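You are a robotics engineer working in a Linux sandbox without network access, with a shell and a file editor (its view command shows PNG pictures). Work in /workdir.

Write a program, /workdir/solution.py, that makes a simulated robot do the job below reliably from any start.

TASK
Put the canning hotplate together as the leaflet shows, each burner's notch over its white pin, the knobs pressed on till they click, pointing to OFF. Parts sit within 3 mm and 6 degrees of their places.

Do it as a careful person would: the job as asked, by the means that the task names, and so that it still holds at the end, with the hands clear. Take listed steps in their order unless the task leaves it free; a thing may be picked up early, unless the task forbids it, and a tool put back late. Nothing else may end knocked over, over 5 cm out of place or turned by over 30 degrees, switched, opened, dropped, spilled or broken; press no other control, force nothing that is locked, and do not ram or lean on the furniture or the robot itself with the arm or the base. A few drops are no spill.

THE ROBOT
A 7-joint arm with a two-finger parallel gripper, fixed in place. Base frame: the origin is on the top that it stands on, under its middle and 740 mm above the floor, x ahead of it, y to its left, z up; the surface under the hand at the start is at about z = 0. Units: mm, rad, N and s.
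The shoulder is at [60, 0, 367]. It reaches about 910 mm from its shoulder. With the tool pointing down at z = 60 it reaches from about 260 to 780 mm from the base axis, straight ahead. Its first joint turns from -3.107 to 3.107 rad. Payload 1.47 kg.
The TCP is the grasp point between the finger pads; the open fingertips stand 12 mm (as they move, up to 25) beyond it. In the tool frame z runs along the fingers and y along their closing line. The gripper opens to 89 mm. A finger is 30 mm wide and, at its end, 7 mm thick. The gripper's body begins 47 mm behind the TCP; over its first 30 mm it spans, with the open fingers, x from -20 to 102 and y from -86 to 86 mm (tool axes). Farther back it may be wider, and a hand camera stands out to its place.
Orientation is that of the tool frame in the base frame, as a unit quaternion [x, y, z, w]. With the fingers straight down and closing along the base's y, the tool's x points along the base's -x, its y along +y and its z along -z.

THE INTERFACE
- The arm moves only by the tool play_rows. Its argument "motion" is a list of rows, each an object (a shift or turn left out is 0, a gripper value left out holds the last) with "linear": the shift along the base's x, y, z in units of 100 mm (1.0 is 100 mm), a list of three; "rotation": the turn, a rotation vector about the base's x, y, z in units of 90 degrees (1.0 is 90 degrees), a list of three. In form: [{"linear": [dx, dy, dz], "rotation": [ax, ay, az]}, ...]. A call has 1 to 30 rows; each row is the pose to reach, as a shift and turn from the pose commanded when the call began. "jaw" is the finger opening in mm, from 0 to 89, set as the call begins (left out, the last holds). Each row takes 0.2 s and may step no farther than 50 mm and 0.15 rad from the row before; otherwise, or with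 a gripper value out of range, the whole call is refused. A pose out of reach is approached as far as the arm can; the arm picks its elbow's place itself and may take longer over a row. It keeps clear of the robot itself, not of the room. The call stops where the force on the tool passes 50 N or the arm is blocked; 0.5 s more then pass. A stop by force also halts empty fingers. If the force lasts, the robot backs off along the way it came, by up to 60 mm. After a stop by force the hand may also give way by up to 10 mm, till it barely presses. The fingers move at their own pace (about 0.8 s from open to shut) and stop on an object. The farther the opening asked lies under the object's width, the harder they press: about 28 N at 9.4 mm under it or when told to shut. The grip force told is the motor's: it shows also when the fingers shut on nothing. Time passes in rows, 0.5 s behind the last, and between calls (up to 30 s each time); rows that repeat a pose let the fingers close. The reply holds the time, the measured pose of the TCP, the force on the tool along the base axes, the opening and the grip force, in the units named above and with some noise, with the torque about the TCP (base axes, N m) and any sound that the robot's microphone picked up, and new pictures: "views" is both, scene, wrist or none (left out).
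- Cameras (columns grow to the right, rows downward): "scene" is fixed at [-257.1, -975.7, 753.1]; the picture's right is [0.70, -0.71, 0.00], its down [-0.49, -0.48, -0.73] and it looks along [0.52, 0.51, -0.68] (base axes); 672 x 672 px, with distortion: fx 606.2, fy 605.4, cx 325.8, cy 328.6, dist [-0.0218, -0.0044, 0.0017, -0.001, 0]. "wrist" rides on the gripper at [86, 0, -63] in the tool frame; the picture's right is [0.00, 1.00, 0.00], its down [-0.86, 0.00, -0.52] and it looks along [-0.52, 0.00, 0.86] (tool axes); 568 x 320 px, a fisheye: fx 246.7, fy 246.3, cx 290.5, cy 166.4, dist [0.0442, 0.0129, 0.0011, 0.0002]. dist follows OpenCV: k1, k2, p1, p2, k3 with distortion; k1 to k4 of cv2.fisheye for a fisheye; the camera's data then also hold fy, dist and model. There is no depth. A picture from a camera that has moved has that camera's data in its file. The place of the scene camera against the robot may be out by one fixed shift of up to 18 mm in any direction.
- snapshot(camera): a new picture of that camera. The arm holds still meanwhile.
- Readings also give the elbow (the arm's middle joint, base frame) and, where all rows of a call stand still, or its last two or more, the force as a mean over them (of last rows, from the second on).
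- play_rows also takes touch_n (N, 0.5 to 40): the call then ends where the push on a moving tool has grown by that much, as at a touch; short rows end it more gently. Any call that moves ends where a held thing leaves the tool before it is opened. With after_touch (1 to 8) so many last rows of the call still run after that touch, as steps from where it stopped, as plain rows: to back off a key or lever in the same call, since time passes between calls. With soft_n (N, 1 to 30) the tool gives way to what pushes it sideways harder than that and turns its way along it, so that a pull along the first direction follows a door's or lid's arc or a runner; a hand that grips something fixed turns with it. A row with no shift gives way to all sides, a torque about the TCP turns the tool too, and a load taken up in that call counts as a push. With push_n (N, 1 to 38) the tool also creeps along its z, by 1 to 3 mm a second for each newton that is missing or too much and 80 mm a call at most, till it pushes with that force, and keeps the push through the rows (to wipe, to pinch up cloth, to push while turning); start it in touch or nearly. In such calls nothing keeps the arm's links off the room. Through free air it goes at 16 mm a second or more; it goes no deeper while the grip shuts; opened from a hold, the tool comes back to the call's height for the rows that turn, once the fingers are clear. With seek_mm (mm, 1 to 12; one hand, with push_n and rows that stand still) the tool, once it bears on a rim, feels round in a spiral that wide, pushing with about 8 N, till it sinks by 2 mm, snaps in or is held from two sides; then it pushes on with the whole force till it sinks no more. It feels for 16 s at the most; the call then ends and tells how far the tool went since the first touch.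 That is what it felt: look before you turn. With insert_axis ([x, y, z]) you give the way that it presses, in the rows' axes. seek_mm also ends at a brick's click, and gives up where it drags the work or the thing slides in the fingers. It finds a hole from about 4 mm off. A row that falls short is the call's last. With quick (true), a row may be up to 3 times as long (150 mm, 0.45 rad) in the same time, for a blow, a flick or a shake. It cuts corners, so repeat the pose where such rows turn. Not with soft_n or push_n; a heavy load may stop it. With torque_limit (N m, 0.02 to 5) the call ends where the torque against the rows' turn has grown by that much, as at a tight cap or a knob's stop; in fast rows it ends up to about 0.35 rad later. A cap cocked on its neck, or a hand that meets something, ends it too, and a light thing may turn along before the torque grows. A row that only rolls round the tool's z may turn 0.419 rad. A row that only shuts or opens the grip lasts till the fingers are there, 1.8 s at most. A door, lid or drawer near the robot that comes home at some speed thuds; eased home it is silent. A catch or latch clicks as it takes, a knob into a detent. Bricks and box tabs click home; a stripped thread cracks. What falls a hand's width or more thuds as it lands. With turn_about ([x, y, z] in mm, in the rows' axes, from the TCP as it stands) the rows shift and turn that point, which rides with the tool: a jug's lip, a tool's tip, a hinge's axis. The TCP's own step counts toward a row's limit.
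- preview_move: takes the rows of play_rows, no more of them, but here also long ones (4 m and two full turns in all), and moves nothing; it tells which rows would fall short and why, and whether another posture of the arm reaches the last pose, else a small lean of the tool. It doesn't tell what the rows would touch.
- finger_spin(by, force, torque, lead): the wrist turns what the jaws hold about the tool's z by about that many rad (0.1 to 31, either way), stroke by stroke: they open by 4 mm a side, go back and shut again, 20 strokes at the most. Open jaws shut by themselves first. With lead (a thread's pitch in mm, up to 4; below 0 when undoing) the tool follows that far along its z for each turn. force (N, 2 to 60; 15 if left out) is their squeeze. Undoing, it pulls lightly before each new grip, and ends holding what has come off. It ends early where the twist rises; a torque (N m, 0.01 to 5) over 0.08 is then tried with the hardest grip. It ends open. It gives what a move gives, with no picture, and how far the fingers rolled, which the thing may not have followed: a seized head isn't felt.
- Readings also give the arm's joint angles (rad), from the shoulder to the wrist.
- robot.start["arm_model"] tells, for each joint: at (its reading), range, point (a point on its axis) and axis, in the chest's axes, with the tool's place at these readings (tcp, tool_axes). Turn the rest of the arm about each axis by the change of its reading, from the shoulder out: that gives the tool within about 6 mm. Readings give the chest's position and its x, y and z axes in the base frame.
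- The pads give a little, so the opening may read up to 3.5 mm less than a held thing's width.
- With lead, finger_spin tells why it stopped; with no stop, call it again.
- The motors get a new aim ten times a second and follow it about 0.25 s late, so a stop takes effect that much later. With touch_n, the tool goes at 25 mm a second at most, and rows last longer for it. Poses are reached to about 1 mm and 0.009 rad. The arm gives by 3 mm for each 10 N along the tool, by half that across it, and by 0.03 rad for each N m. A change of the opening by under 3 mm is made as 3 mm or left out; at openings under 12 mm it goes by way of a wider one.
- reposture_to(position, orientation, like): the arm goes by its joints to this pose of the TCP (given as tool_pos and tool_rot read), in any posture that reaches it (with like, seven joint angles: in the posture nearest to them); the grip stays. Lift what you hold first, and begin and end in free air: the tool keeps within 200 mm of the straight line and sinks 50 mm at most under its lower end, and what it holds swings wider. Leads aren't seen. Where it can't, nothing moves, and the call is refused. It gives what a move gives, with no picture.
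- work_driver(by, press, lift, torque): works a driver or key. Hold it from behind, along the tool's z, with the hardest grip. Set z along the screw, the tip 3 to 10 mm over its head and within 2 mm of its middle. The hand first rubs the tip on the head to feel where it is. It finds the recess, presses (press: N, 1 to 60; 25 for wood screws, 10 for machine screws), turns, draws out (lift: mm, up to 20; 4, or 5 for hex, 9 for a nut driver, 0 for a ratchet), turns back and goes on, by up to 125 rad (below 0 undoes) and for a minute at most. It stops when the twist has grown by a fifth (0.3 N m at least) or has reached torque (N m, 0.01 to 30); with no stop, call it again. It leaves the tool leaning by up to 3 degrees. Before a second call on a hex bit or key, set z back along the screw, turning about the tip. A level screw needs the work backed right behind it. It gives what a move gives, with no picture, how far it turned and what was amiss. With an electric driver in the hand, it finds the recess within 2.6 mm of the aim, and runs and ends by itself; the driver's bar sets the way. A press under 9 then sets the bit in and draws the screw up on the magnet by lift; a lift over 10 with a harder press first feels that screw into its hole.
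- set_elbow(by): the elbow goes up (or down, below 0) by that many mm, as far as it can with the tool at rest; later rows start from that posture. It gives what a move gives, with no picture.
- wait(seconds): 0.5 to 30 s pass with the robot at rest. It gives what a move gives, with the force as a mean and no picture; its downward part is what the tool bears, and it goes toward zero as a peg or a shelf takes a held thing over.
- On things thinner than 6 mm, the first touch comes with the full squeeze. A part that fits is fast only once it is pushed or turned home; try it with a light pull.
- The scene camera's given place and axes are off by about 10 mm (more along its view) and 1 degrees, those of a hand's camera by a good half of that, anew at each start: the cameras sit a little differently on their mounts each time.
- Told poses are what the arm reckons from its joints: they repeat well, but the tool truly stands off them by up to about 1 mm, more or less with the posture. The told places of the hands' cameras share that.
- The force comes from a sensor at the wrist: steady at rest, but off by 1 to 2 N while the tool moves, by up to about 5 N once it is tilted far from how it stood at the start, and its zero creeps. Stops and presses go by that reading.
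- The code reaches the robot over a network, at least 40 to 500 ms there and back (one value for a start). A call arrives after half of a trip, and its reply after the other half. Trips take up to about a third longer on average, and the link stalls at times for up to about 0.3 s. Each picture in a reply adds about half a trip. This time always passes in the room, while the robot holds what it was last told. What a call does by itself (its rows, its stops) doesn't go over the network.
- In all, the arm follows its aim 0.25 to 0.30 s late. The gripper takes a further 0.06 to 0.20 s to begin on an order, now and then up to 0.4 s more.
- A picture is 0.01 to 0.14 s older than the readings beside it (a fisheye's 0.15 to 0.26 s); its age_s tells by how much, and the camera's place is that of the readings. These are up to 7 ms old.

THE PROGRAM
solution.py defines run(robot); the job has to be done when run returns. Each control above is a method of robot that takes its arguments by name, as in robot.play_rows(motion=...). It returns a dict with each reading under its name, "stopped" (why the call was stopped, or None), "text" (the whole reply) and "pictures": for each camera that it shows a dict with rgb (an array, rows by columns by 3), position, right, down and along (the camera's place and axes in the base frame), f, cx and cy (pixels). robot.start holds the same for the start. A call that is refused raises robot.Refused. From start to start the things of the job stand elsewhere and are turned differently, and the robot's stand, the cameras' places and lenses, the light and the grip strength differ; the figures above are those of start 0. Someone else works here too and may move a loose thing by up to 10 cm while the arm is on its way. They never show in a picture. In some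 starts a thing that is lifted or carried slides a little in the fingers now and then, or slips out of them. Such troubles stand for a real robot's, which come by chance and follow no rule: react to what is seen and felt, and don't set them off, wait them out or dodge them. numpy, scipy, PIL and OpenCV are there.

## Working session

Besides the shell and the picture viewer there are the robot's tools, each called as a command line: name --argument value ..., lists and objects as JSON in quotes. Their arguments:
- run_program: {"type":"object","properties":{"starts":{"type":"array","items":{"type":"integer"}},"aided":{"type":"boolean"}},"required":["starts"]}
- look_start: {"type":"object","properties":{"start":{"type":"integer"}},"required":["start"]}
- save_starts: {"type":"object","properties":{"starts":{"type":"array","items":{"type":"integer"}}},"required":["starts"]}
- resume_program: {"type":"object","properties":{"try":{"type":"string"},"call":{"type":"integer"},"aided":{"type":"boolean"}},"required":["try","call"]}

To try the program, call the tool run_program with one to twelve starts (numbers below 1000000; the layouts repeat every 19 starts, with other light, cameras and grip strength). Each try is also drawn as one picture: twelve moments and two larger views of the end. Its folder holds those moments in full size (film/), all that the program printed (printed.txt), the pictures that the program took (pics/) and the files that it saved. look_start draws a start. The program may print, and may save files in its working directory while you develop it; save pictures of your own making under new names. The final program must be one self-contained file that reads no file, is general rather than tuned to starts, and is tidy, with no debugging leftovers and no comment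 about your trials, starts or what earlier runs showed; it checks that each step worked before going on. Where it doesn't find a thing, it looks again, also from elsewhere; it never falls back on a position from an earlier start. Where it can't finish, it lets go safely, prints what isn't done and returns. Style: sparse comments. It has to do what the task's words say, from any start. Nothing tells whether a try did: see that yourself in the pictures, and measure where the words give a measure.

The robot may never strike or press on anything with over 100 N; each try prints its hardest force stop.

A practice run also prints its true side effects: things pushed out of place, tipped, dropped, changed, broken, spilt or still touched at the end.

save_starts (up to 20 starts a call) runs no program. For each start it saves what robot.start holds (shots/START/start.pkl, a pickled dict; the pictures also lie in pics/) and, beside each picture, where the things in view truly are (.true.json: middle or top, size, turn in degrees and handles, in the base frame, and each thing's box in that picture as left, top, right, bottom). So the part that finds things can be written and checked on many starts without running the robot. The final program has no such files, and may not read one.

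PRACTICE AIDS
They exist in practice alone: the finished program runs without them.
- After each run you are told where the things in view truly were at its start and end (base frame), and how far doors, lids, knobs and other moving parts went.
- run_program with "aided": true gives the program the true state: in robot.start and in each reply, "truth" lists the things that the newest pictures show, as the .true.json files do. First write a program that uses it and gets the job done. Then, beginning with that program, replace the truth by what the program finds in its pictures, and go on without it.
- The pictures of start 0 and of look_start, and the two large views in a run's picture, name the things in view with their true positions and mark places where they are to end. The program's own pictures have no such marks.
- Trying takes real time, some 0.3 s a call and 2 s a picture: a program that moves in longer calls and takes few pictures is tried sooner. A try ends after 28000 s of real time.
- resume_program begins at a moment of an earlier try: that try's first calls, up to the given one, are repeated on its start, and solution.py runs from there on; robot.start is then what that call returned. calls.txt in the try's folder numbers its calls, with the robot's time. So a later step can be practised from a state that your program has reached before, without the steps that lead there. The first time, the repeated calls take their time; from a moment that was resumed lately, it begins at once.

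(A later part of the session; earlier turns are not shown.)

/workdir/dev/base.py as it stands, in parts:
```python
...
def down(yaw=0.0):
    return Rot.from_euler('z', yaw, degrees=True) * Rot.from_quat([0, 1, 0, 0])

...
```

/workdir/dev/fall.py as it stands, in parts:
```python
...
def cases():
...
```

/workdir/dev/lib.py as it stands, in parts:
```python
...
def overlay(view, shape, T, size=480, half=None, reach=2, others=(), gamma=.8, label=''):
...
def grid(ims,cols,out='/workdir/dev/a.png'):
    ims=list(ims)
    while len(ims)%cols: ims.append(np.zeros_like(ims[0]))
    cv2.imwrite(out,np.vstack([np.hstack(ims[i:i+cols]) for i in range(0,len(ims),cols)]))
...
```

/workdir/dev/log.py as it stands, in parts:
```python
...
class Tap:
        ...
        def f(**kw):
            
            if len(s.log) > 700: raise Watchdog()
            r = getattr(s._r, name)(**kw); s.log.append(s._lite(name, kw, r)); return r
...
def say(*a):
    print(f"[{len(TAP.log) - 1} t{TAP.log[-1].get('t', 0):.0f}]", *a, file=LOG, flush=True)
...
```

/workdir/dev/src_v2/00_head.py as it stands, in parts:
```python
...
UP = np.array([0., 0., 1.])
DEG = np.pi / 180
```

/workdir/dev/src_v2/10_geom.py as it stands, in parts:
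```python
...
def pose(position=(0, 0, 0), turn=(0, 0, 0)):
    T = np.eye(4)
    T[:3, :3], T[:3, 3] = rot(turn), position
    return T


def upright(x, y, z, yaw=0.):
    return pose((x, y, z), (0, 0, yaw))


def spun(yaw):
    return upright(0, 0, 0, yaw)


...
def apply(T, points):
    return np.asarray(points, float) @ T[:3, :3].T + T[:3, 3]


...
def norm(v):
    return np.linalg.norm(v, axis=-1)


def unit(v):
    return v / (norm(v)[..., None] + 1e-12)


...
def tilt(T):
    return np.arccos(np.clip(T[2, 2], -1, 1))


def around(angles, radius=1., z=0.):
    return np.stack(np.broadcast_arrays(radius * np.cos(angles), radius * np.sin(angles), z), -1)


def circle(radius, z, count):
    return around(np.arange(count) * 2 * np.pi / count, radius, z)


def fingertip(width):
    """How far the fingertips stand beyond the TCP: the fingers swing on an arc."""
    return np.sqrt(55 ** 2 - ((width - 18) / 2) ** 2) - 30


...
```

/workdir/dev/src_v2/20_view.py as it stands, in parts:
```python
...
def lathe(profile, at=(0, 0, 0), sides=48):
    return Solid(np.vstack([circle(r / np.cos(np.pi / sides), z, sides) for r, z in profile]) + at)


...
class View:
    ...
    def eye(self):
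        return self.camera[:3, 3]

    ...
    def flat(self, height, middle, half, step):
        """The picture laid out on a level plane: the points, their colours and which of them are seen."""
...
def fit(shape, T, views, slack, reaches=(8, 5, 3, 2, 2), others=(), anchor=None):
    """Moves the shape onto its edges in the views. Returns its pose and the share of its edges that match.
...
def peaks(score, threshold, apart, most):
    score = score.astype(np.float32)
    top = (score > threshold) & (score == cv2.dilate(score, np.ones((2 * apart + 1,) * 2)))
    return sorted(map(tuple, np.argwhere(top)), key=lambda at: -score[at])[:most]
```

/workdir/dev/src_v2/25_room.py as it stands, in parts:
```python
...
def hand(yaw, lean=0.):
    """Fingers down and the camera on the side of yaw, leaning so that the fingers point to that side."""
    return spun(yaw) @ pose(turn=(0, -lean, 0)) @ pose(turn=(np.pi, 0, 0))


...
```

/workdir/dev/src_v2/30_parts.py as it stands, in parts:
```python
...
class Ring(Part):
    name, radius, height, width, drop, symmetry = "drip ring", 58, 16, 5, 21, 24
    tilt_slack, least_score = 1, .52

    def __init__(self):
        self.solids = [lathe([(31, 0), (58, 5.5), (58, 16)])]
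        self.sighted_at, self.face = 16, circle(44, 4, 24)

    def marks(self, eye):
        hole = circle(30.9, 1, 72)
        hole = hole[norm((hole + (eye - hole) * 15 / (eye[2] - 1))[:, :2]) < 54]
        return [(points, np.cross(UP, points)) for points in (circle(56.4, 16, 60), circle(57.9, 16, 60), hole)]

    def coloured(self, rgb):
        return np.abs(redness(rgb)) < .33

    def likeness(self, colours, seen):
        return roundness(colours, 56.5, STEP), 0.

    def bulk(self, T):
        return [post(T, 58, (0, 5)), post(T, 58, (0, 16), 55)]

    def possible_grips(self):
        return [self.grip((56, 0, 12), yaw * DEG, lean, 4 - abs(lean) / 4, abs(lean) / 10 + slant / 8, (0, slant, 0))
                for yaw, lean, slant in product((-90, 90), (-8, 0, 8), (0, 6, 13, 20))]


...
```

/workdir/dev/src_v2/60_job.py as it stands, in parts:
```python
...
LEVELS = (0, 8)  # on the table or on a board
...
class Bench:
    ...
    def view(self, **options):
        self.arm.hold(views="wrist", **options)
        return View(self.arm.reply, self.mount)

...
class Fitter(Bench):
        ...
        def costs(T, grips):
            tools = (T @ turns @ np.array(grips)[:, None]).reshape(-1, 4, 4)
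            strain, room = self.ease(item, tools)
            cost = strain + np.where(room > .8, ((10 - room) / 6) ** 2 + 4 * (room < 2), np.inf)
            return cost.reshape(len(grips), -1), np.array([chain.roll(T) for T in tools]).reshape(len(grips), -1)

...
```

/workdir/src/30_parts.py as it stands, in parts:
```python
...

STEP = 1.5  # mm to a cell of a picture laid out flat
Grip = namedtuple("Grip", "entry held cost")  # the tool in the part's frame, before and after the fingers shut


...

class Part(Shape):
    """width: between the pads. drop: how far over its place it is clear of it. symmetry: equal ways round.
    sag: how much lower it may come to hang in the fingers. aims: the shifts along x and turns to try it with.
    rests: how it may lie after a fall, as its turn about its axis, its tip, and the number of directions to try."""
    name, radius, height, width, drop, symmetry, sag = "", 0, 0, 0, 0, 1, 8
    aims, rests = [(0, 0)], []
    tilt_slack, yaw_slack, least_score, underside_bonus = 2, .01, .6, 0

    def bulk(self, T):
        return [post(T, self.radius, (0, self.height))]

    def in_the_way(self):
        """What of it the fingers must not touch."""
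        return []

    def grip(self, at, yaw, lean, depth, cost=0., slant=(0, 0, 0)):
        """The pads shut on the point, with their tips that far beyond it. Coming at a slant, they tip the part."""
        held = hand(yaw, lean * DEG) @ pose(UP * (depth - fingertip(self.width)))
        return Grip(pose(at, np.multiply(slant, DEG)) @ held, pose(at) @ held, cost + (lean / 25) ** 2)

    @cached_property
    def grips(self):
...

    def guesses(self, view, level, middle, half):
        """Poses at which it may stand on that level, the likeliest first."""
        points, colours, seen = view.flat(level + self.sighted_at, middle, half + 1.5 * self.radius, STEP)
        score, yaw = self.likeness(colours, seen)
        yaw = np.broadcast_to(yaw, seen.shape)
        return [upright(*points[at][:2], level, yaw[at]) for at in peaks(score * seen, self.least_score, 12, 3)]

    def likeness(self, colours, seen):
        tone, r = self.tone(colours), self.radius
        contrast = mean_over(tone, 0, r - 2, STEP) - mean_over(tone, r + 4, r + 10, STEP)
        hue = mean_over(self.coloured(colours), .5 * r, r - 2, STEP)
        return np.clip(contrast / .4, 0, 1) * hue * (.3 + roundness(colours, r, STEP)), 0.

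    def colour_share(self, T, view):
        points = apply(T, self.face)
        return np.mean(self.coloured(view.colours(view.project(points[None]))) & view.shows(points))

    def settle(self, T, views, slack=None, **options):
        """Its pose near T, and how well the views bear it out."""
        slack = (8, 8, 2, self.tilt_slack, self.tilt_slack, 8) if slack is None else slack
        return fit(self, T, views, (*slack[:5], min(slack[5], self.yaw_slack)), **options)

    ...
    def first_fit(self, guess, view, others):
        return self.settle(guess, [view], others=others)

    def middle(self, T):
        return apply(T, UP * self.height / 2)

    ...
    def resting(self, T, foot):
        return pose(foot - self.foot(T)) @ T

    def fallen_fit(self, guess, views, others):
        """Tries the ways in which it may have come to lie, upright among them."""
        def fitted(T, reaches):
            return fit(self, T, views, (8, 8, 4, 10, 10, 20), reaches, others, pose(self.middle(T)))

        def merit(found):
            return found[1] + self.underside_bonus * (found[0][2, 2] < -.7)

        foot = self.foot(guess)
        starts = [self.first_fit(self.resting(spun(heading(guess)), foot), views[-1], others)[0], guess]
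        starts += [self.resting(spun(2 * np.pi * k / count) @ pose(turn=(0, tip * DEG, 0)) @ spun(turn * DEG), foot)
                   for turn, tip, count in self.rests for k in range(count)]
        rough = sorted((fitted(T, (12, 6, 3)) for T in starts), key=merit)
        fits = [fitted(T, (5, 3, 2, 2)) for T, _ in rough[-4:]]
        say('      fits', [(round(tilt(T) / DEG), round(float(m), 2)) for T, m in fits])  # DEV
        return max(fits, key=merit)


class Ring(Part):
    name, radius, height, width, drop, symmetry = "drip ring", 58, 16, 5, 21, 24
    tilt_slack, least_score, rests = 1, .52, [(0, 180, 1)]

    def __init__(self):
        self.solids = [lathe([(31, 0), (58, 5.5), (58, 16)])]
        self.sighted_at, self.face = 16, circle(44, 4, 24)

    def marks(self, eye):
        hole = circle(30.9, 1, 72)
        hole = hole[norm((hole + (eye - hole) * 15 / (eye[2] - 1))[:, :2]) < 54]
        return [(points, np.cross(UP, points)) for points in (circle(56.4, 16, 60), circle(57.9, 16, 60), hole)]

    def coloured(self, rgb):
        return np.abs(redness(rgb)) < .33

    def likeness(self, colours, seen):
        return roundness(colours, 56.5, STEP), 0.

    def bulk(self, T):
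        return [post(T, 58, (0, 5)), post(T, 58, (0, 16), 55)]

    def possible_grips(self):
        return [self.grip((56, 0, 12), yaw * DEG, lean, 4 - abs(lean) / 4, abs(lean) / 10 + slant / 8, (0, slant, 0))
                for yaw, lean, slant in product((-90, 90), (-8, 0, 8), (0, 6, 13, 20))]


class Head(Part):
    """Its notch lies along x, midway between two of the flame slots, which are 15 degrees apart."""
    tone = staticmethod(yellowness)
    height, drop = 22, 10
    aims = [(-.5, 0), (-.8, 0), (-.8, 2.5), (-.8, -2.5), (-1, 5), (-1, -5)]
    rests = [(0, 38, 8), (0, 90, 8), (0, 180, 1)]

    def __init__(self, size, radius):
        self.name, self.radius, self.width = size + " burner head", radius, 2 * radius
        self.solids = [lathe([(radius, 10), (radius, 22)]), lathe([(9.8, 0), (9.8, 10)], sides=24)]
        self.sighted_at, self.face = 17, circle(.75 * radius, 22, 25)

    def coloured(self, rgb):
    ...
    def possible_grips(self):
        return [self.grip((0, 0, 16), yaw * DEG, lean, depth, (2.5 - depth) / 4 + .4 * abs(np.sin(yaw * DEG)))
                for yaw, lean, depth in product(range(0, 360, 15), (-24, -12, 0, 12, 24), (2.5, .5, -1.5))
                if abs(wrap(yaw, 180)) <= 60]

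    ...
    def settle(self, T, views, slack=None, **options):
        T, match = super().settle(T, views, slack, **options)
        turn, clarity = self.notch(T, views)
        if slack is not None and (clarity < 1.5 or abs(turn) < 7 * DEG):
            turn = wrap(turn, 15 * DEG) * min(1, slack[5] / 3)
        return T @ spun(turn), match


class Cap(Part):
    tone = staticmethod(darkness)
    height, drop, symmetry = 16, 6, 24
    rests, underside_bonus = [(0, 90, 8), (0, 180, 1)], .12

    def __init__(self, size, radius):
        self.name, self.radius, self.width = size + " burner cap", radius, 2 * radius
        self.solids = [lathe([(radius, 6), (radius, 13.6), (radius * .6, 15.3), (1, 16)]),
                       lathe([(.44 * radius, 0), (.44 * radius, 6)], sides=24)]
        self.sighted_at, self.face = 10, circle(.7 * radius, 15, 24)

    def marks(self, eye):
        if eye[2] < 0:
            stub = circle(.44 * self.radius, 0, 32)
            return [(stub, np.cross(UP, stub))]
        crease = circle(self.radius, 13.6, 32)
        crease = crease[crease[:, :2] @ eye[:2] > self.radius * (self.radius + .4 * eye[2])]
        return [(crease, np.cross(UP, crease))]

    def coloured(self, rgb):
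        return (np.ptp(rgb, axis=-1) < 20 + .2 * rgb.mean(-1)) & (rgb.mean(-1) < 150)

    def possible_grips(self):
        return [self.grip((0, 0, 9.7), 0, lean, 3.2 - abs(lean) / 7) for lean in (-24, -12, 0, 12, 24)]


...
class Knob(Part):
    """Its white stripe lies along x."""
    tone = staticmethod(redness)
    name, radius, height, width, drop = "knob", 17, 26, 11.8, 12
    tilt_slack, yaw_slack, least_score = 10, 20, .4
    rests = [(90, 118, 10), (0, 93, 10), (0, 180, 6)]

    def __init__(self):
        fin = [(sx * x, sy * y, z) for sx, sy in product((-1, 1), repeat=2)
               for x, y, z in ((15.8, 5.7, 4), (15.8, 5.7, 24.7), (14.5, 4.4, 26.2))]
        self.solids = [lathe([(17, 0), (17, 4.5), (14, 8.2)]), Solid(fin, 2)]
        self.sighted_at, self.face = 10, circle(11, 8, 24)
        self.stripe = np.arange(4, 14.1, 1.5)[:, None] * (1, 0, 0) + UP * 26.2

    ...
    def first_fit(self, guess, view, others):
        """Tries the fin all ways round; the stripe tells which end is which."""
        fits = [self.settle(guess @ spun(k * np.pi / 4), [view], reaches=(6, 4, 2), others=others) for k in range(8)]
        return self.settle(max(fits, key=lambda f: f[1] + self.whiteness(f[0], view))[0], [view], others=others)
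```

View /workdir/dev/a.png

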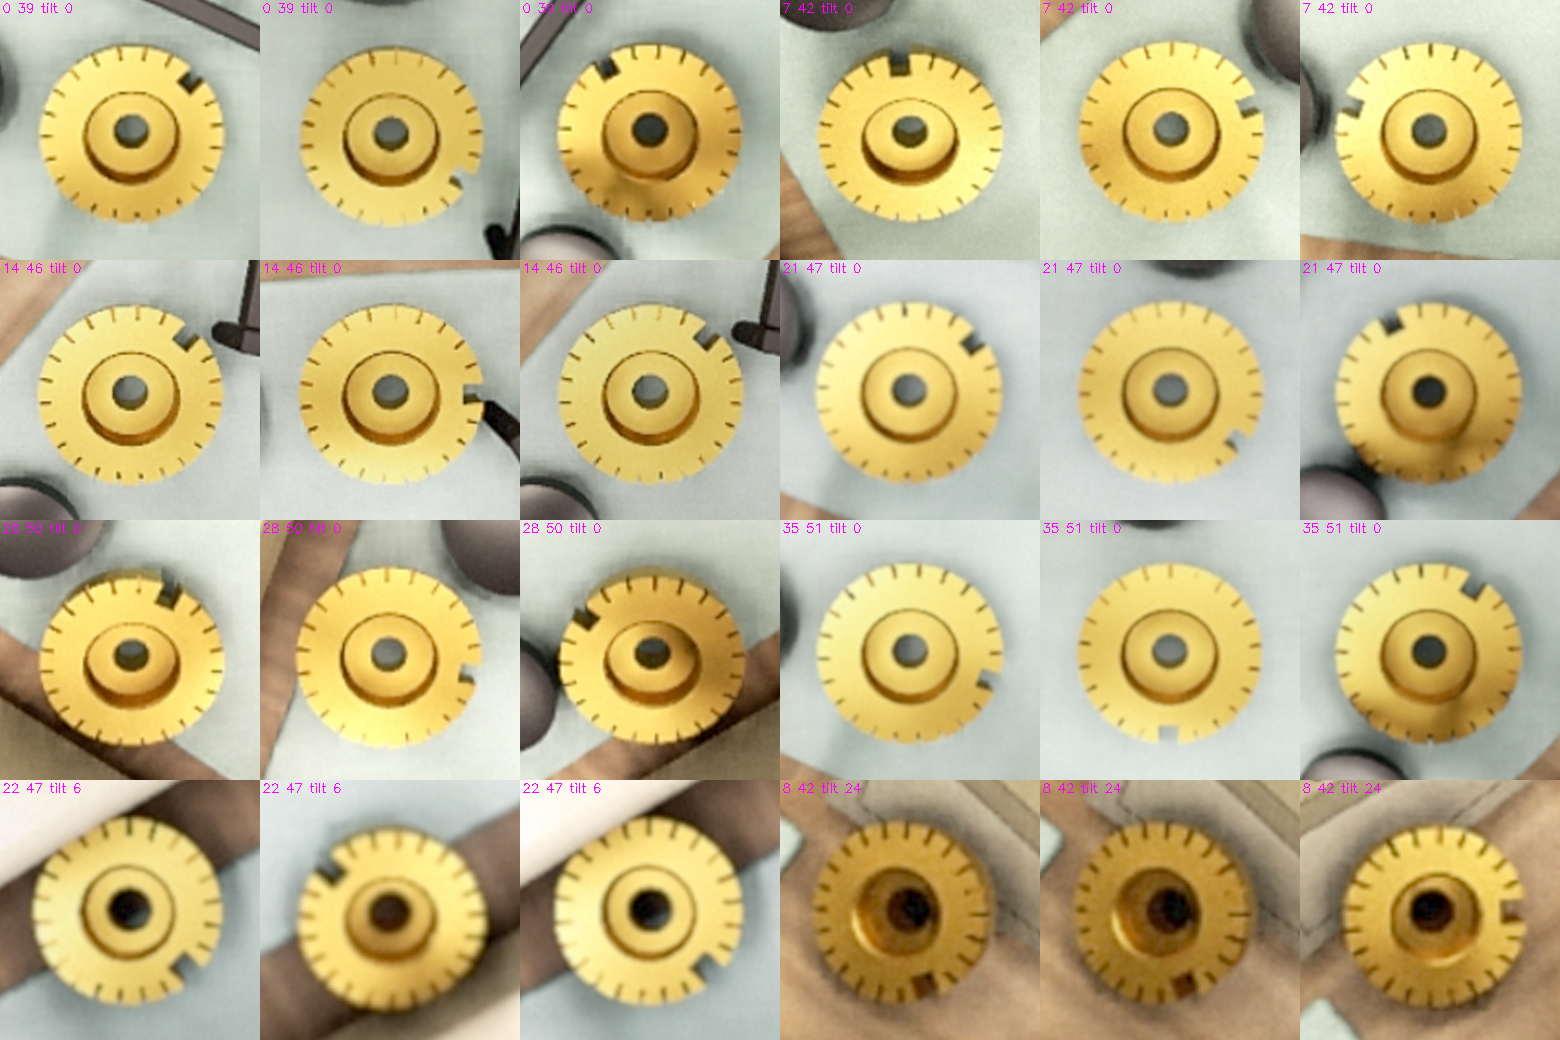

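```bash
cd /workdir; python3 - <<'E'
import re
p='src/30_parts.py'; s=open(p).read()
def rep(a,b,n=1):
    global s
    assert s.count(a)==n,(a,s.count(a))
    s=s.replace(a,b)
rep('''STEP = 1.5  # mm to a cell of a picture laid out flat
''','''STEP = 1.5  # mm to a cell of a picture laid out flat
FALLEN = 18 * DEG  # a part that leans more than this is first set upright
''')
rep('''    rests: how it may lie after a fall, as its turn about its axis, its tip, and the number of directions to try."""
    name, radius, height, width, drop, symmetry, sag = "", 0, 0, 0, 0, 1, 8
    aims, rests = [(0, 0)], []
    tilt_slack, yaw_slack, least_score, underside_bonus = 2, .01, .6, 0
''','''    rests: how it may lie after a fall, as its turn about its axis, its tip, and the number of directions to try.
    rim_at: the height of its rim. stub: the radius of the stub under it."""
    name, radius, height, width, drop, symmetry, sag, rim_at, stub = "", 0, 0, 0, 0, 1, 8, 0, 0
    aims, rests = [(0, 0)], []
    tilt_slack, yaw_slack, least_score = 2, .01, .6

    def marks(self, eye):
        """The end of the stub, which shows that it lies upside down."""
        stub = circle(self.stub, 0, 32)
        return [(stub, np.cross(UP, stub))] if eye[2] < -norm(eye[:2]) / 2 else []
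''')
rep('''    def guesses(self, view, level, middle, half):
        """Poses at which it may stand on that level, the likeliest first."""
        points, colours, seen = view.flat(level + self.sighted_at, middle, half + 1.5 * self.radius, STEP)
        score, yaw = self.likeness(colours, seen)
        yaw = np.broadcast_to(yaw, seen.shape)
        return [upright(*points[at][:2], level, yaw[at]) for at in peaks(score * seen, self.least_score, 12, 3)]
''','''    def guesses(self, view, level, middle, half, loosely=False):
        """Poses at which it may stand on that level, the likeliest first."""
        points, colours, seen = view.flat(level + self.sighted_at, middle, half + 1.5 * self.radius, STEP)
        score, yaw = self.likeness(colours, seen)
        yaw, least = np.broadcast_to(yaw, seen.shape), self.least_score / (3 if loosely else 1)
        return [upright(*points[at][:2], level, yaw[at]) for at in peaks(score * seen, least, 12, 3)]
''')
a=s.index('    def fallen_fit('); b=s.index('class Ring(')
s=s[:a]+'''    def fallen_fit(self, guess, views, others):
        """Tries the ways in which it may have come to lie, upright among them."""
        def fitted(T, reaches):
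            loose = len(views) > 1
            return fit(self, T, views, (8, 8, 2 + 4 * loose, 8, 8, 20), reaches, others, pose(self.middle(T)))

        def merit(found):
            return found[1] + .12 * (self.stub > 0 and found[0][2, 2] < -.7)

        foot = self.foot(guess)
        starts = [self.first_fit(self.resting(np.eye(4), foot), views[-1], others)[0], guess]
        starts += [self.resting(spun(2 * np.pi * k / count) @ pose(turn=(0, tip * DEG, 0)) @ spun(turn * DEG), foot)
                   for turn, tip, count in self.rests for k in range(count)]
        rough = sorted((fitted(T, (12, 6, 3)) for T in starts), key=merit)
        fits = [fitted(T, (5, 3, 2, 2)) for T, _ in rough[-4:]]
        if len(views) > 1: say('      fits', [(round(tilt(T) / DEG), round(float(m), 2)) for T, m in fits])  # DEV
        T, match = max(fits, key=merit)
        if tilt(T) < FALLEN:
            return self.settle(self.first_fit(T, views[-1], others)[0], views, others=others)
        return T, match

    def rim_grips(self, T):
        """For a fallen part: poses of the tool across a level diameter of its rim, and their costs.

        A leaning finger takes the rim near its lower corner, to keep off the table."""
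        rim, axis, tip = apply(T, UP * self.rim_at), T[:3, 2], fingertip(2 * self.radius)
        yaws = np.arctan2(axis[1], axis[0]) + np.arange(0, 360, 15) * DEG
        ways = list(product(yaws[np.abs(around(yaws + np.pi / 2) @ axis) < .12],
                            (-28, -20, -10, 0, 15, 30, 45), (0, 6, 10.5), (3, 5, 8)))
        tools = [pose(rim) @ hand(yaw, lean * DEG) @ pose((np.sign(lean) * aside, 0, depth - tip))
                 for yaw, lean, aside, depth in ways]
        return np.array(tools), np.array([(aside / 10) ** 2 + (8 - depth) / 5 for _, _, aside, depth in ways])


'''+s[b:]
rep('''    tilt_slack, least_score, rests = 1, .52, [(0, 180, 1)]
''','''    tilt_slack, least_score = 1, .52
''')
rep('''    height, drop = 22, 10
''','''    height, drop, rim_at, stub = 22, 10, 16, 9.8
''')
rep("lathe([(9.8, 0), (9.8, 10)], sides=24)","lathe([(self.stub, 0), (self.stub, 10)], sides=24)")
rep('''    height, drop, symmetry = 16, 6, 24
    rests, underside_bonus = [(0, 90, 8), (0, 180, 1)], .12
''','''    height, drop, symmetry, rim_at = 16, 6, 24, 9.7
    rests = [(0, 90, 8), (0, 180, 1)]
''')
rep('''        self.name, self.radius, self.width = size + " burner cap", radius, 2 * radius
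''','''        self.name, self.radius, self.width, self.stub = size + " burner cap", radius, 2 * radius, .44 * radius
''')
rep("lathe([(.44 * radius, 0), (.44 * radius, 6)], sides=24)","lathe([(self.stub, 0), (self.stub, 6)], sides=24)")
rep('''            stub = circle(.44 * self.radius, 0, 32)
            return [(stub, np.cross(UP, stub))]
''','''            return super().marks(eye)
''')
rep("self.grip((0, 0, 9.7), 0,","self.grip(UP * self.rim_at, 0,")
rep("self.grip((0, 0, 16), yaw * DEG,","self.grip(UP * self.rim_at, yaw * DEG,")
rep('''    name, radius, height, width, drop = "knob", 17, 26, 11.8, 12
''','''    name, radius, height, width, drop, rim_at = "knob", 17, 26, 11.8, 12, 3
''')
rep("rests = [(90, 118, 10), (0, 93, 10), (0, 180, 6)]","rests = [(90, 118, 10), (0, 93, 10)]")
open(p,'w').write(s)
E
cd dev; python3 - <<'E'
from lib import *
print(apply(hand(0,30*DEG),[[0,0,10],[10,0,0]]))
E
cat > f1.py <<'E'
from fall import *
import lib, time, multiprocessing as mp
OUT=[]
lib.say=lambda *a: OUT.append(a[-1])
C=list(cases())
def job(i):
    c=C[i]; S=c['shape']; OUT.clear(); t=time.time(); s=''
    if not S.rests: return ''
    T=None
    for v in [c['far']]+c['views'][:1]:
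        G=[g for l in LEVELS for g in S.guesses(v,l,c['centre'],100,True) if norm((g[:3,3]-c['centre'])[:2])<35]+([T] if T is not None else [])
        if not G: s+=' none |'; continue
        T,m=max((S.fallen_fit(g,[v],()) for g in G),key=lambda f:f[1]); s+=f' n{len(G)} tilt {tilt(T)/DEG:3.0f} m {m:.2f} d {norm(S.middle(T)-c["centre"]):4.1f} col {S.colour_share(T,v):.1f} |'
    if T is None: return f"{i:2d} {S.name[:17]:17s} {c['tilt']:3d} {s}"
    T,m=S.fallen_fit(T,c['views'],())
    d=[unit(v.eye-c['centre']) for v in c['views']]; spread=max(norm(a-b) for a in d for b in d)/DEG
    bad=abs(tilt(T)/DEG-c['tilt'])>8 or norm(S.middle(T)-c['centre'])>3
    return f"{i:2d} {S.name[:17]:17s} {c['tilt']:3d} {s} joint({spread:.0f}) {tilt(T)/DEG:3.0f} m {m:.2f} {(S.middle(T)-c['centre']).round(1)} {'BAD' if bad else ''} {OUT[-1]} {time.time()-t:.0f}s"
if __name__=='__main__':
    for r in mp.Pool(2).imap(job,[int(a) for a in sys.argv[1:]] or range(len(C))):
        if r: print(r,flush=True)
E
python3 f1.py
```

```text
[[ 5.   -0.   -8.66]
 [ 8.66  0.    5.  ]]
 0 large burner head   0  n2 tilt  18 m 1.00 d  1.4 col 1.0 | n3 tilt  39 m 0.93 d  3.1 col 1.0 | joint(28)   0 m 0.92 [-0.3 -0.3  0.7]  [(1, 0.9), (2, 0.87), (1, 0.93), (1, 0.88)] 1s
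 1 small burner head  38  n2 tilt  54 m 0.98 d  9.0 col 0.8 | n3 tilt  37 m 0.96 d  1.0 col 1.0 | joint(29)  37 m 0.96 [-0.5  0.1 -0.3]  [(161, 0.61), (37, 0.96), (37, 0.95), (37, 0.95)] 1s
 2 large burner cap    0  n2 tilt  28 m 0.85 d 19.4 col 1.0 | n3 tilt   1 m 0.96 d  1.1 col 0.9 | joint(6)   1 m 0.98 [-0.6 -0.6  1.3]  [(165, 0.67), (175, 0.69), (0, 0.99), (1, 0.98)] 1s
 3 small burner cap  180  none | n2 tilt 168 m 0.51 d  8.9 col 1.0 | joint(20) 175 m 0.59 [-1.3 -0.3  2. ]  [(92, 0.35), (98, 0.38), (175, 0.58), (175, 0.59)] 1s
 4 knob              118  n2 tilt 122 m 1.00 d  0.9 col 1.0 | n3 tilt 117 m 0.97 d  0.6 col 1.0 | joint(28) 115 m 0.93 [ 0.6 -0.5  1.6]  [(111, 0.73), (115, 0.93), (115, 0.93), (115, 0.92)] 2s
 5 knob              107  n2 tilt  76 m 0.89 d  9.1 col 1.0 | n3 tilt 100 m 0.93 d  6.8 col 0.9 | joint(5) 105 m 0.87 [-0.1 -0.7  3.3] BAD [(87, 0.69), (101, 0.73), (105, 0.87), (104, 0.86)] 2s
 7 large burner head   0  n2 tilt  23 m 0.98 d  3.0 col 1.0 | n3 tilt   1 m 0.91 d  0.4 col 1.0 | joint(24)   1 m 0.93 [ 0.3  0.1 -0.4]  [(1, 0.92), (1, 0.95), (1, 0.89), (1, 0.9)] 1s
 8 small burner head  24  n2 tilt 159 m 0.80 d  5.6 col 1.0 | n3 tilt  19 m 0.93 d  3.1 col 1.0 | joint(11)  22 m 0.86 [ 0.  -0.2 -0.5]  [(17, 0.8), (21, 0.86), (16, 0.85), (22, 0.86)] 1s
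 9 large burner cap  180  n2 tilt 179 m 1.00 d  8.0 col 1.0 | n3 tilt 180 m 1.00 d  4.0 col 1.0 | joint(25) 177 m 0.93 [ 0.5 -0.2 -0.1]  [(105, 0.29), (1, 1.0), (177, 0.93), (177, 0.93)] 1s
10 small burner cap    0  n2 tilt   8 m 0.83 d  6.4 col 1.0 | n3 tilt 167 m 0.77 d  2.4 col 1.0 | joint(28) 149 m 0.65 [ 3.  -2.7  8.2] BAD [(133, 0.53), (19, 0.75), (151, 0.63), (149, 0.65)] 1s
11 knob                0  n2 tilt   1 m 1.00 d  2.2 col 0.9 | n3 tilt   0 m 1.00 d  1.3 col 0.9 | joint(25)   0 m 0.99 [0.5 1.  0.5]  [(156, 0.65), (154, 0.71), (0, 0.99), (0, 0.99)] 2s
12 knob               93  n2 tilt  92 m 1.00 d  8.0 col 1.0 | n3 tilt  93 m 0.96 d  1.3 col 1.0 | joint(36)  93 m 0.99 [ 0.3  0.1 -0.8]  [(111, 0.38), (93, 0.99), (93, 0.99), (93, 0.99)] 2s
14 large burner head   0  none | n2 tilt  26 m 0.93 d  2.9 col 1.0 | joint(11)   3 m 0.93 [-0.3  0.2  0.8]  [(26, 0.9), (177, 0.78), (1, 0.92), (3, 0.93)] 1s
15 small burner head  37  n2 tilt 165 m 0.83 d  5.0 col 1.0 | n3 tilt  36 m 0.88 d  0.5 col 1.0 | joint(28)  36 m 0.89 [ 0.2 -0.1 -0.6]  [(36, 0.89), (37, 0.86), (36, 0.87), (36, 0.86)] 1s
16 large burner cap  151  n2 tilt 152 m 0.88 d  8.9 col 1.0 | n3 tilt 153 m 0.79 d  1.4 col 1.0 | joint(28) 154 m 0.80 [-0.5  0.4  0.1]  [(97, 0.24), (29, 0.7), (154, 0.78), (154, 0.8)] 1s
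17 small burner cap   90  n1 tilt 157 m 0.55 d  7.1 col 0.3 | n2 tilt  91 m 0.78 d  1.6 col 0.6 | joint(28)  90 m 0.75 [-0.3 -0.5  0.7]  [(152, 0.37), (85, 0.45), (90, 0.74), (90, 0.75)] 1s
18 knob                0  n2 tilt   1 m 0.97 d  7.0 col 1.0 | n3 tilt   1 m 1.00 d  0.7 col 1.0 | joint(27)   0 m 0.93 [-0.4 -0.3  0.2]  [(145, 0.67), (149, 0.65), (0, 0.93), (0, 0.93)] 2s
19 knob                0  n2 tilt   0 m 1.00 d  0.2 col 0.9 | n3 tilt   1 m 0.99 d  3.3 col 0.9 | joint(5)   1 m 0.97 [ 0.4 -0.2  4.3] BAD [(147, 0.59), (171, 0.88), (1, 0.97), (1, 0.97)] 2s
21 large burner head   0  n2 tilt   3 m 0.98 d  4.4 col 0.6 | n3 tilt  23 m 0.96 d  2.2 col 1.0 | joint(21)   1 m 0.93 [ 0.3 -0.   0.3]  [(1, 0.93), (1, 0.97), (1, 0.92), (1, 0.94)] 2s
22 small burner head   6  n2 tilt 166 m 0.74 d  8.2 col 1.0 | n3 tilt   3 m 0.57 d  1.7 col 1.0 | joint(23) 176 m 0.62 [-0.1 -0.8  7.8] BAD [(8, 0.64), (24, 0.59), (25, 0.64), (176, 0.62)] 1s
23 large burner cap   90  n2 tilt  92 m 1.00 d  0.9 col 1.0 | n1 tilt  90 m 0.82 d  1.0 col 1.0 | joint(22)  91 m 0.85 [-0.1  0.2  0.9]  [(159, 0.18), (91, 0.71), (91, 0.83), (91, 0.85)] 1s
24 small burner cap   90  n2 tilt 169 m 0.60 d 18.4 col 0.5 | n1 tilt 170 m 0.43 d 18.6 col 0.5 | joint(23) 146 m 0.36 [-11.3  -2.6  -1. ] BAD [(91, 0.27), (146, 0.36), (105, 0.4), (147, 0.34)] 1s
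25 knob                0  n2 tilt   2 m 0.99 d  4.6 col 0.9 | n3 tilt   1 m 1.00 d  0.9 col 0.9 | joint(21)   0 m 0.99 [ 0.  -0.1  0.8]  [(152, 0.74), (161, 0.72), (0, 0.98), (0, 0.99)] 2s
26 knob                0  n2 tilt   3 m 1.00 d  5.0 col 0.9 | n3 tilt   0 m 0.97 d  1.5 col 1.0 | joint(2)   0 m 0.97 [-0.2  0.1  1.8]  [(168, 0.88), (170, 0.9), (0, 0.97), (0, 0.98)] 2s
28 large burner head   0  n2 tilt  25 m 0.79 d  1.7 col 0.8 | n3 tilt  10 m 0.80 d  1.8 col 1.0 | joint(37)   1 m 0.87 [-0.7  0.   1.3]  [(1, 0.86), (1, 0.86), (1, 0.88), (1, 0.86)] 1s
29 small burner head  38  n2 tilt 169 m 0.76 d  5.9 col 1.0 | n3 tilt 159 m 0.78 d  7.4 col 1.0 | joint(26)  38 m 0.79 [0.  0.7 0.3]  [(155, 0.58), (38, 0.79), (38, 0.79), (38, 0.77)] 1s
30 large burner cap    0  n2 tilt   8 m 0.83 d  2.5 col 0.8 | n3 tilt  15 m 0.81 d  3.0 col 0.9 | joint(9)   6 m 0.81 [-0.8 -0.3  1.6]  [(152, 0.61), (6, 0.8), (16, 0.78), (170, 0.67)] 1s
31 small burner cap    0  n2 tilt 165 m 0.91 d  7.5 col 0.9 | n3 tilt   4 m 0.98 d  1.7 col 1.0 | joint(15)   2 m 0.99 [-0.3  0.8  0.6]  [(154, 0.79), (163, 0.78), (3, 0.98), (3, 0.99)] 1s
32 knob                0  n2 tilt   1 m 0.99 d  4.5 col 0.9 | n3 tilt   0 m 1.00 d  1.9 col 0.9 | joint(31)   1 m 0.98 [-0.9  1.   1.3]  [(139, 0.61), (139, 0.6), (10, 0.62), (1, 0.98)] 2s
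33 knob              118  n2 tilt 117 m 1.00 d  2.4 col 1.0 | n3 tilt 118 m 1.00 d  1.4 col 1.0 | joint(15) 118 m 1.00 [0.2 0.8 0.5]  [(93, 0.86), (118, 1.0), (118, 1.0), (118, 1.0)] 2s
35 large burner head   0  n2 tilt  20 m 0.98 d  5.3 col 0.8 | n3 tilt   2 m 0.98 d  0.7 col 1.0 | joint(24)   1 m 0.93 [0.1 0.  0.5]  [(1, 0.95), (1, 0.94), (2, 0.95), (1, 0.96)] 2s
36 small burner head  38  n2 tilt  36 m 0.96 d  6.6 col 1.0 | n3 tilt  37 m 0.96 d  0.5 col 1.0 | joint(25)  37 m 0.94 [ 0.4 -0.3  0.6]  [(12, 0.5), (37, 0.94), (37, 0.94), (37, 0.93)] 1s
37 large burner cap    0  none | none |
38 small burner cap  180  n2 tilt 175 m 1.00 d  8.9 col 1.0 | n3 tilt 179 m 0.76 d  1.0 col 1.0 | joint(12) 175 m 0.72 [ 0.3  0.6 -3.4] BAD [(90, 0.35), (11, 0.59), (175, 0.72), (175, 0.72)] 1s
39 knob              118  n2 tilt 117 m 1.00 d  2.4 col 1.0 | n3 tilt 118 m 0.99 d  1.0 col 1.0 | joint(24) 118 m 0.99 [-0.1  0.5  0.8]  [(98, 0.6), (94, 0.7), (118, 0.99), (118, 0.99)] 2s
40 knob                0  n2 tilt 169 m 1.00 d  5.6 col 0.9 | n3 tilt   0 m 1.00 d  1.4 col 1.0 | joint(2)   0 m 0.98 [-0.1 -0.7  2.4]  [(167, 0.92), (166, 0.93), (0, 0.98), (0, 0.98)] 2s
```

```bash
cd /workdir/dev; cat > f3.py <<'E'
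from fall import *
import lib
lib.say=lambda *a: None
C=list(cases()); ims=[]
for i in [int(a) for a in sys.argv[1:]]:
    c=C[i]; S=c['shape']
    T0=pose(c['centre'],(np.pi*(c['tilt']>150),0,0))@pose(-UP*S.height/2)
    T0,m=fit(S,T0,c['views'],(1,1,1,3,3,1),(3,2,2))
    for v in c['views'][:3]: ims.append(overlay(v,S,T0,260,label=f"{i} true {m:.2f}"))
    T,m=S.fallen_fit(T0,c['views'],())
    for v in c['views'][:3]: ims.append(overlay(v,S,T,260,label=f"{i} {tilt(T)/DEG:.0f} {m:.2f}"))
grid(ims,6)
E
python3 f3.py 10 30 3 38 22
```

```text
(no output)
```

View /workdir/dev/a.png

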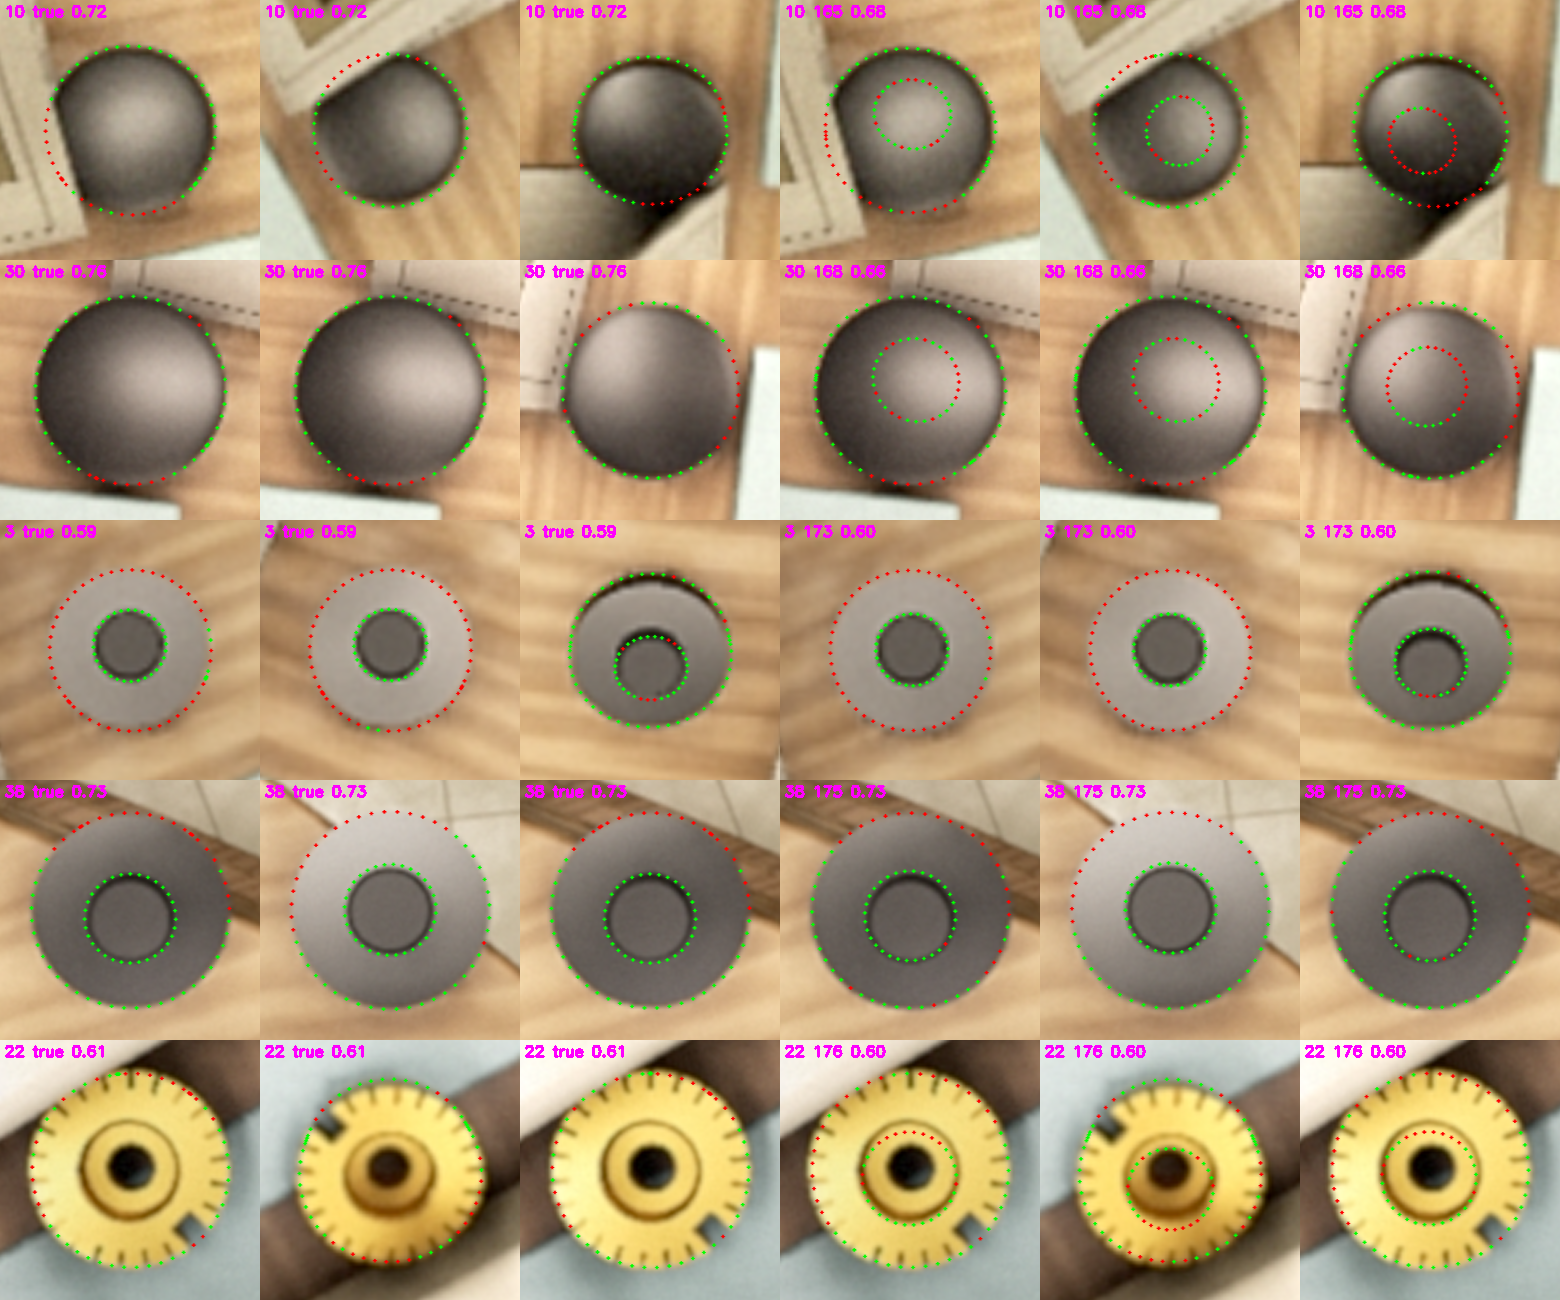

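```bash
cd /workdir; python3 - <<'E'
p='src/30_parts.py'; s=open(p).read()
def rep(a,b,n=1):
    global s
    assert s.count(a)==n,(a,s.count(a))
    s=s.replace(a,b)
rep('''        def merit(found):
            return found[1] + .12 * (self.stub > 0 and found[0][2, 2] < -.7)
''','''        def merit(found):
            T, match = found
            if self.stub and T[2, 2] < -.6:
                return match + .8 * (fit(Stub(self.stub), T, views, (.1,) * 6, (2,), others)[1] - .72)
            return match
''')
rep('''    def marks(self, eye):
        """The end of the stub, which shows that it lies upside down."""
        stub = circle(self.stub, 0, 32)
        return [(stub, np.cross(UP, stub))] if eye[2] < -norm(eye[:2]) / 2 else []
''','''    def marks(self, eye):
        return Stub(self.stub).marks(eye) if eye[2] < -norm(eye[:2]) / 2 else []
''')
rep('''class Part(Shape):
''','''class Stub(Shape):
    """The end of the stub under a cap or head: in sight when the part lies upside down."""

    def __init__(self, radius):
        self.rim = circle(radius, 0, 32)

    def marks(self, eye):
        return [(self.rim, np.cross(UP, self.rim))]


class Part(Shape):
''')
rep('''[(round(tilt(T) / DEG), round(float(m), 2)) for T, m in fits]''','''[(round(tilt(T) / DEG), round(float(m), 2), round(float(merit((T, m))), 2)) for T, m in fits]''')
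open(p,'w').write(s)
E
cd dev; python3 f1.py | grep -v knob | cut -c1-27,70-
```

```text
 0 large burner head   0  n  39 m 0.93 d  3.1 col 1.0 | joint(28)   0 m 0.92 [-0.3 -0.3  0.7]  [(1, 0.9, 0.9), (2, 0.87, 0.87), (1, 0.93, 0.93), (1, 0.88, 0.88)] 2s
 1 small burner head  38  n  37 m 0.96 d  1.0 col 1.0 | joint(29)  37 m 0.96 [-0.5  0.1 -0.3]  [(6, 0.77, 0.77), (37, 0.96, 0.96), (37, 0.95, 0.95), (37, 0.95, 0.95)] 1s
 2 large burner cap    0  n  11 m 1.00 d  5.5 col 0.9 | joint(6)   0 m 0.97 [-0.6 -0.6  1.4]  [(159, 0.68, 0.24), (159, 0.62, 0.16), (0, 0.99, 0.99), (1, 0.99, 0.99)] 1s
 3 small burner cap  180  njoint(20) 175 m 0.59 [-1.3 -0.3  2. ]  [(92, 0.35, 0.35), (98, 0.38, 0.38), (175, 0.58, 0.77), (175, 0.59, 0.78)] 1s
 7 large burner head   0  n   1 m 0.91 d  0.4 col 1.0 | joint(24)   1 m 0.93 [ 0.3  0.1 -0.4]  [(1, 0.92, 0.92), (1, 0.95, 0.95), (1, 0.89, 0.89), (1, 0.9, 0.9)] 2s
 8 small burner head  24  n  19 m 0.93 d  3.1 col 1.0 | joint(11)  22 m 0.86 [ 0.  -0.2 -0.5]  [(17, 0.8, 0.8), (21, 0.86, 0.86), (16, 0.85, 0.85), (22, 0.86, 0.86)] 2s
 9 large burner cap  180  n 180 m 1.00 d  4.0 col 1.0 | joint(25) 177 m 0.93 [ 0.5 -0.2 -0.1]  [(105, 0.29, 0.29), (177, 0.93, 1.03), (177, 0.93, 1.03), (1, 1.0, 1.0)] 1s
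10 small burner cap    0  n 167 m 0.77 d  2.4 col 1.0 | joint(28)  19 m 0.75 [0.8 0.2 1. ] BAD [(133, 0.53, 0.36), (151, 0.63, 0.44), (149, 0.65, 0.57), (19, 0.75, 0.75)] 1s
14 large burner head   0  njoint(11)   3 m 0.93 [-0.3  0.2  0.8]  [(1, 0.95, 0.95), (26, 0.9, 0.9), (1, 0.92, 0.92), (3, 0.93, 0.93)] 1s
15 small burner head  37  n  36 m 0.88 d  0.5 col 1.0 | joint(28)  36 m 0.89 [ 0.2 -0.1 -0.6]  [(36, 0.89, 0.89), (37, 0.86, 0.86), (36, 0.87, 0.87), (36, 0.86, 0.86)] 2s
16 large burner cap  151  n 153 m 0.79 d  1.4 col 1.0 | joint(28) 154 m 0.78 [-0.5  0.4  0. ]  [(97, 0.24, 0.24), (29, 0.7, 0.7), (154, 0.78, 0.95), (154, 0.8, 0.94)] 1s
17 small burner cap   90  n  90 m 0.77 d  5.7 col 0.6 | joint(28)  90 m 0.76 [-0.2 -0.5  0.8]  [(71, 0.33, 0.33), (84, 0.48, 0.48), (90, 0.76, 0.76), (90, 0.73, 0.73)] 1s
21 large burner head   0  n  23 m 0.96 d  2.2 col 1.0 | joint(21)   1 m 0.93 [ 0.3 -0.   0.3]  [(1, 0.93, 0.93), (1, 0.97, 0.97), (1, 0.92, 0.92), (1, 0.94, 0.94)] 2s
22 small burner head   6  n  21 m 0.60 d  2.1 col 1.0 | joint(23)  23 m 0.63 [0.7 0.7 4.5] BAD [(7, 0.54, 0.54), (23, 0.6, 0.6), (9, 0.57, 0.57), (23, 0.63, 0.63)] 2s
23 large burner cap   90  n  90 m 0.82 d  1.0 col 1.0 | joint(22)  91 m 0.85 [-0.1  0.2  0.9]  [(95, 0.27, 0.27), (91, 0.71, 0.71), (91, 0.83, 0.83), (91, 0.85, 0.85)] 1s
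24 small burner cap   90  n  46 m 0.43 d 12.5 col 0.6 | joint(23) 111 m 0.45 [-13.4   1.   13.8] BAD [(35, 0.28, 0.28), (48, 0.36, 0.36), (90, 0.35, 0.35), (111, 0.45, 0.45)] 1s
28 large burner head   0  n  10 m 0.80 d  1.8 col 1.0 | joint(37)   1 m 0.87 [-0.7  0.   1.3]  [(1, 0.86, 0.86), (1, 0.86, 0.86), (1, 0.88, 0.88), (1, 0.86, 0.86)] 2s
29 small burner head  38  n 159 m 0.78 d  7.4 col 1.0 | joint(26)  38 m 0.79 [0.  0.7 0.3]  [(18, 0.65, 0.65), (38, 0.79, 0.79), (38, 0.79, 0.79), (38, 0.77, 0.77)] 2s
30 large burner cap    0  n  15 m 0.81 d  3.0 col 0.9 | joint(9)   6 m 0.81 [-0.8 -0.3  1.6]  [(134, 0.46, 0.13), (170, 0.67, 0.47), (6, 0.8, 0.8), (16, 0.78, 0.78)] 1s
31 small burner cap    0  n   4 m 0.98 d  1.7 col 1.0 | joint(15)   2 m 0.99 [-0.3  0.8  0.6]  [(163, 0.78, 0.62), (154, 0.79, 0.63), (3, 0.98, 0.98), (3, 0.99, 0.99)] 1s
35 large burner head   0  n   2 m 0.98 d  0.7 col 1.0 | joint(24)   1 m 0.93 [0.1 0.  0.5]  [(1, 0.95, 0.95), (1, 0.94, 0.94), (2, 0.95, 0.95), (1, 0.96, 0.96)] 2s
36 small burner head  38  n  37 m 0.96 d  0.5 col 1.0 | joint(25)  37 m 0.94 [ 0.4 -0.3  0.6]  [(12, 0.5, 0.5), (37, 0.94, 0.94), (37, 0.94, 0.94), (37, 0.93, 0.93)] 2s
37 large burner cap    0  n
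38 small burner cap  180  n 179 m 0.76 d  1.0 col 1.0 | joint(12) 175 m 0.72 [ 0.3  0.6 -3.4] BAD [(90, 0.35, 0.35), (11, 0.59, 0.59), (175, 0.72, 0.89), (175, 0.72, 0.89)] 1s
```

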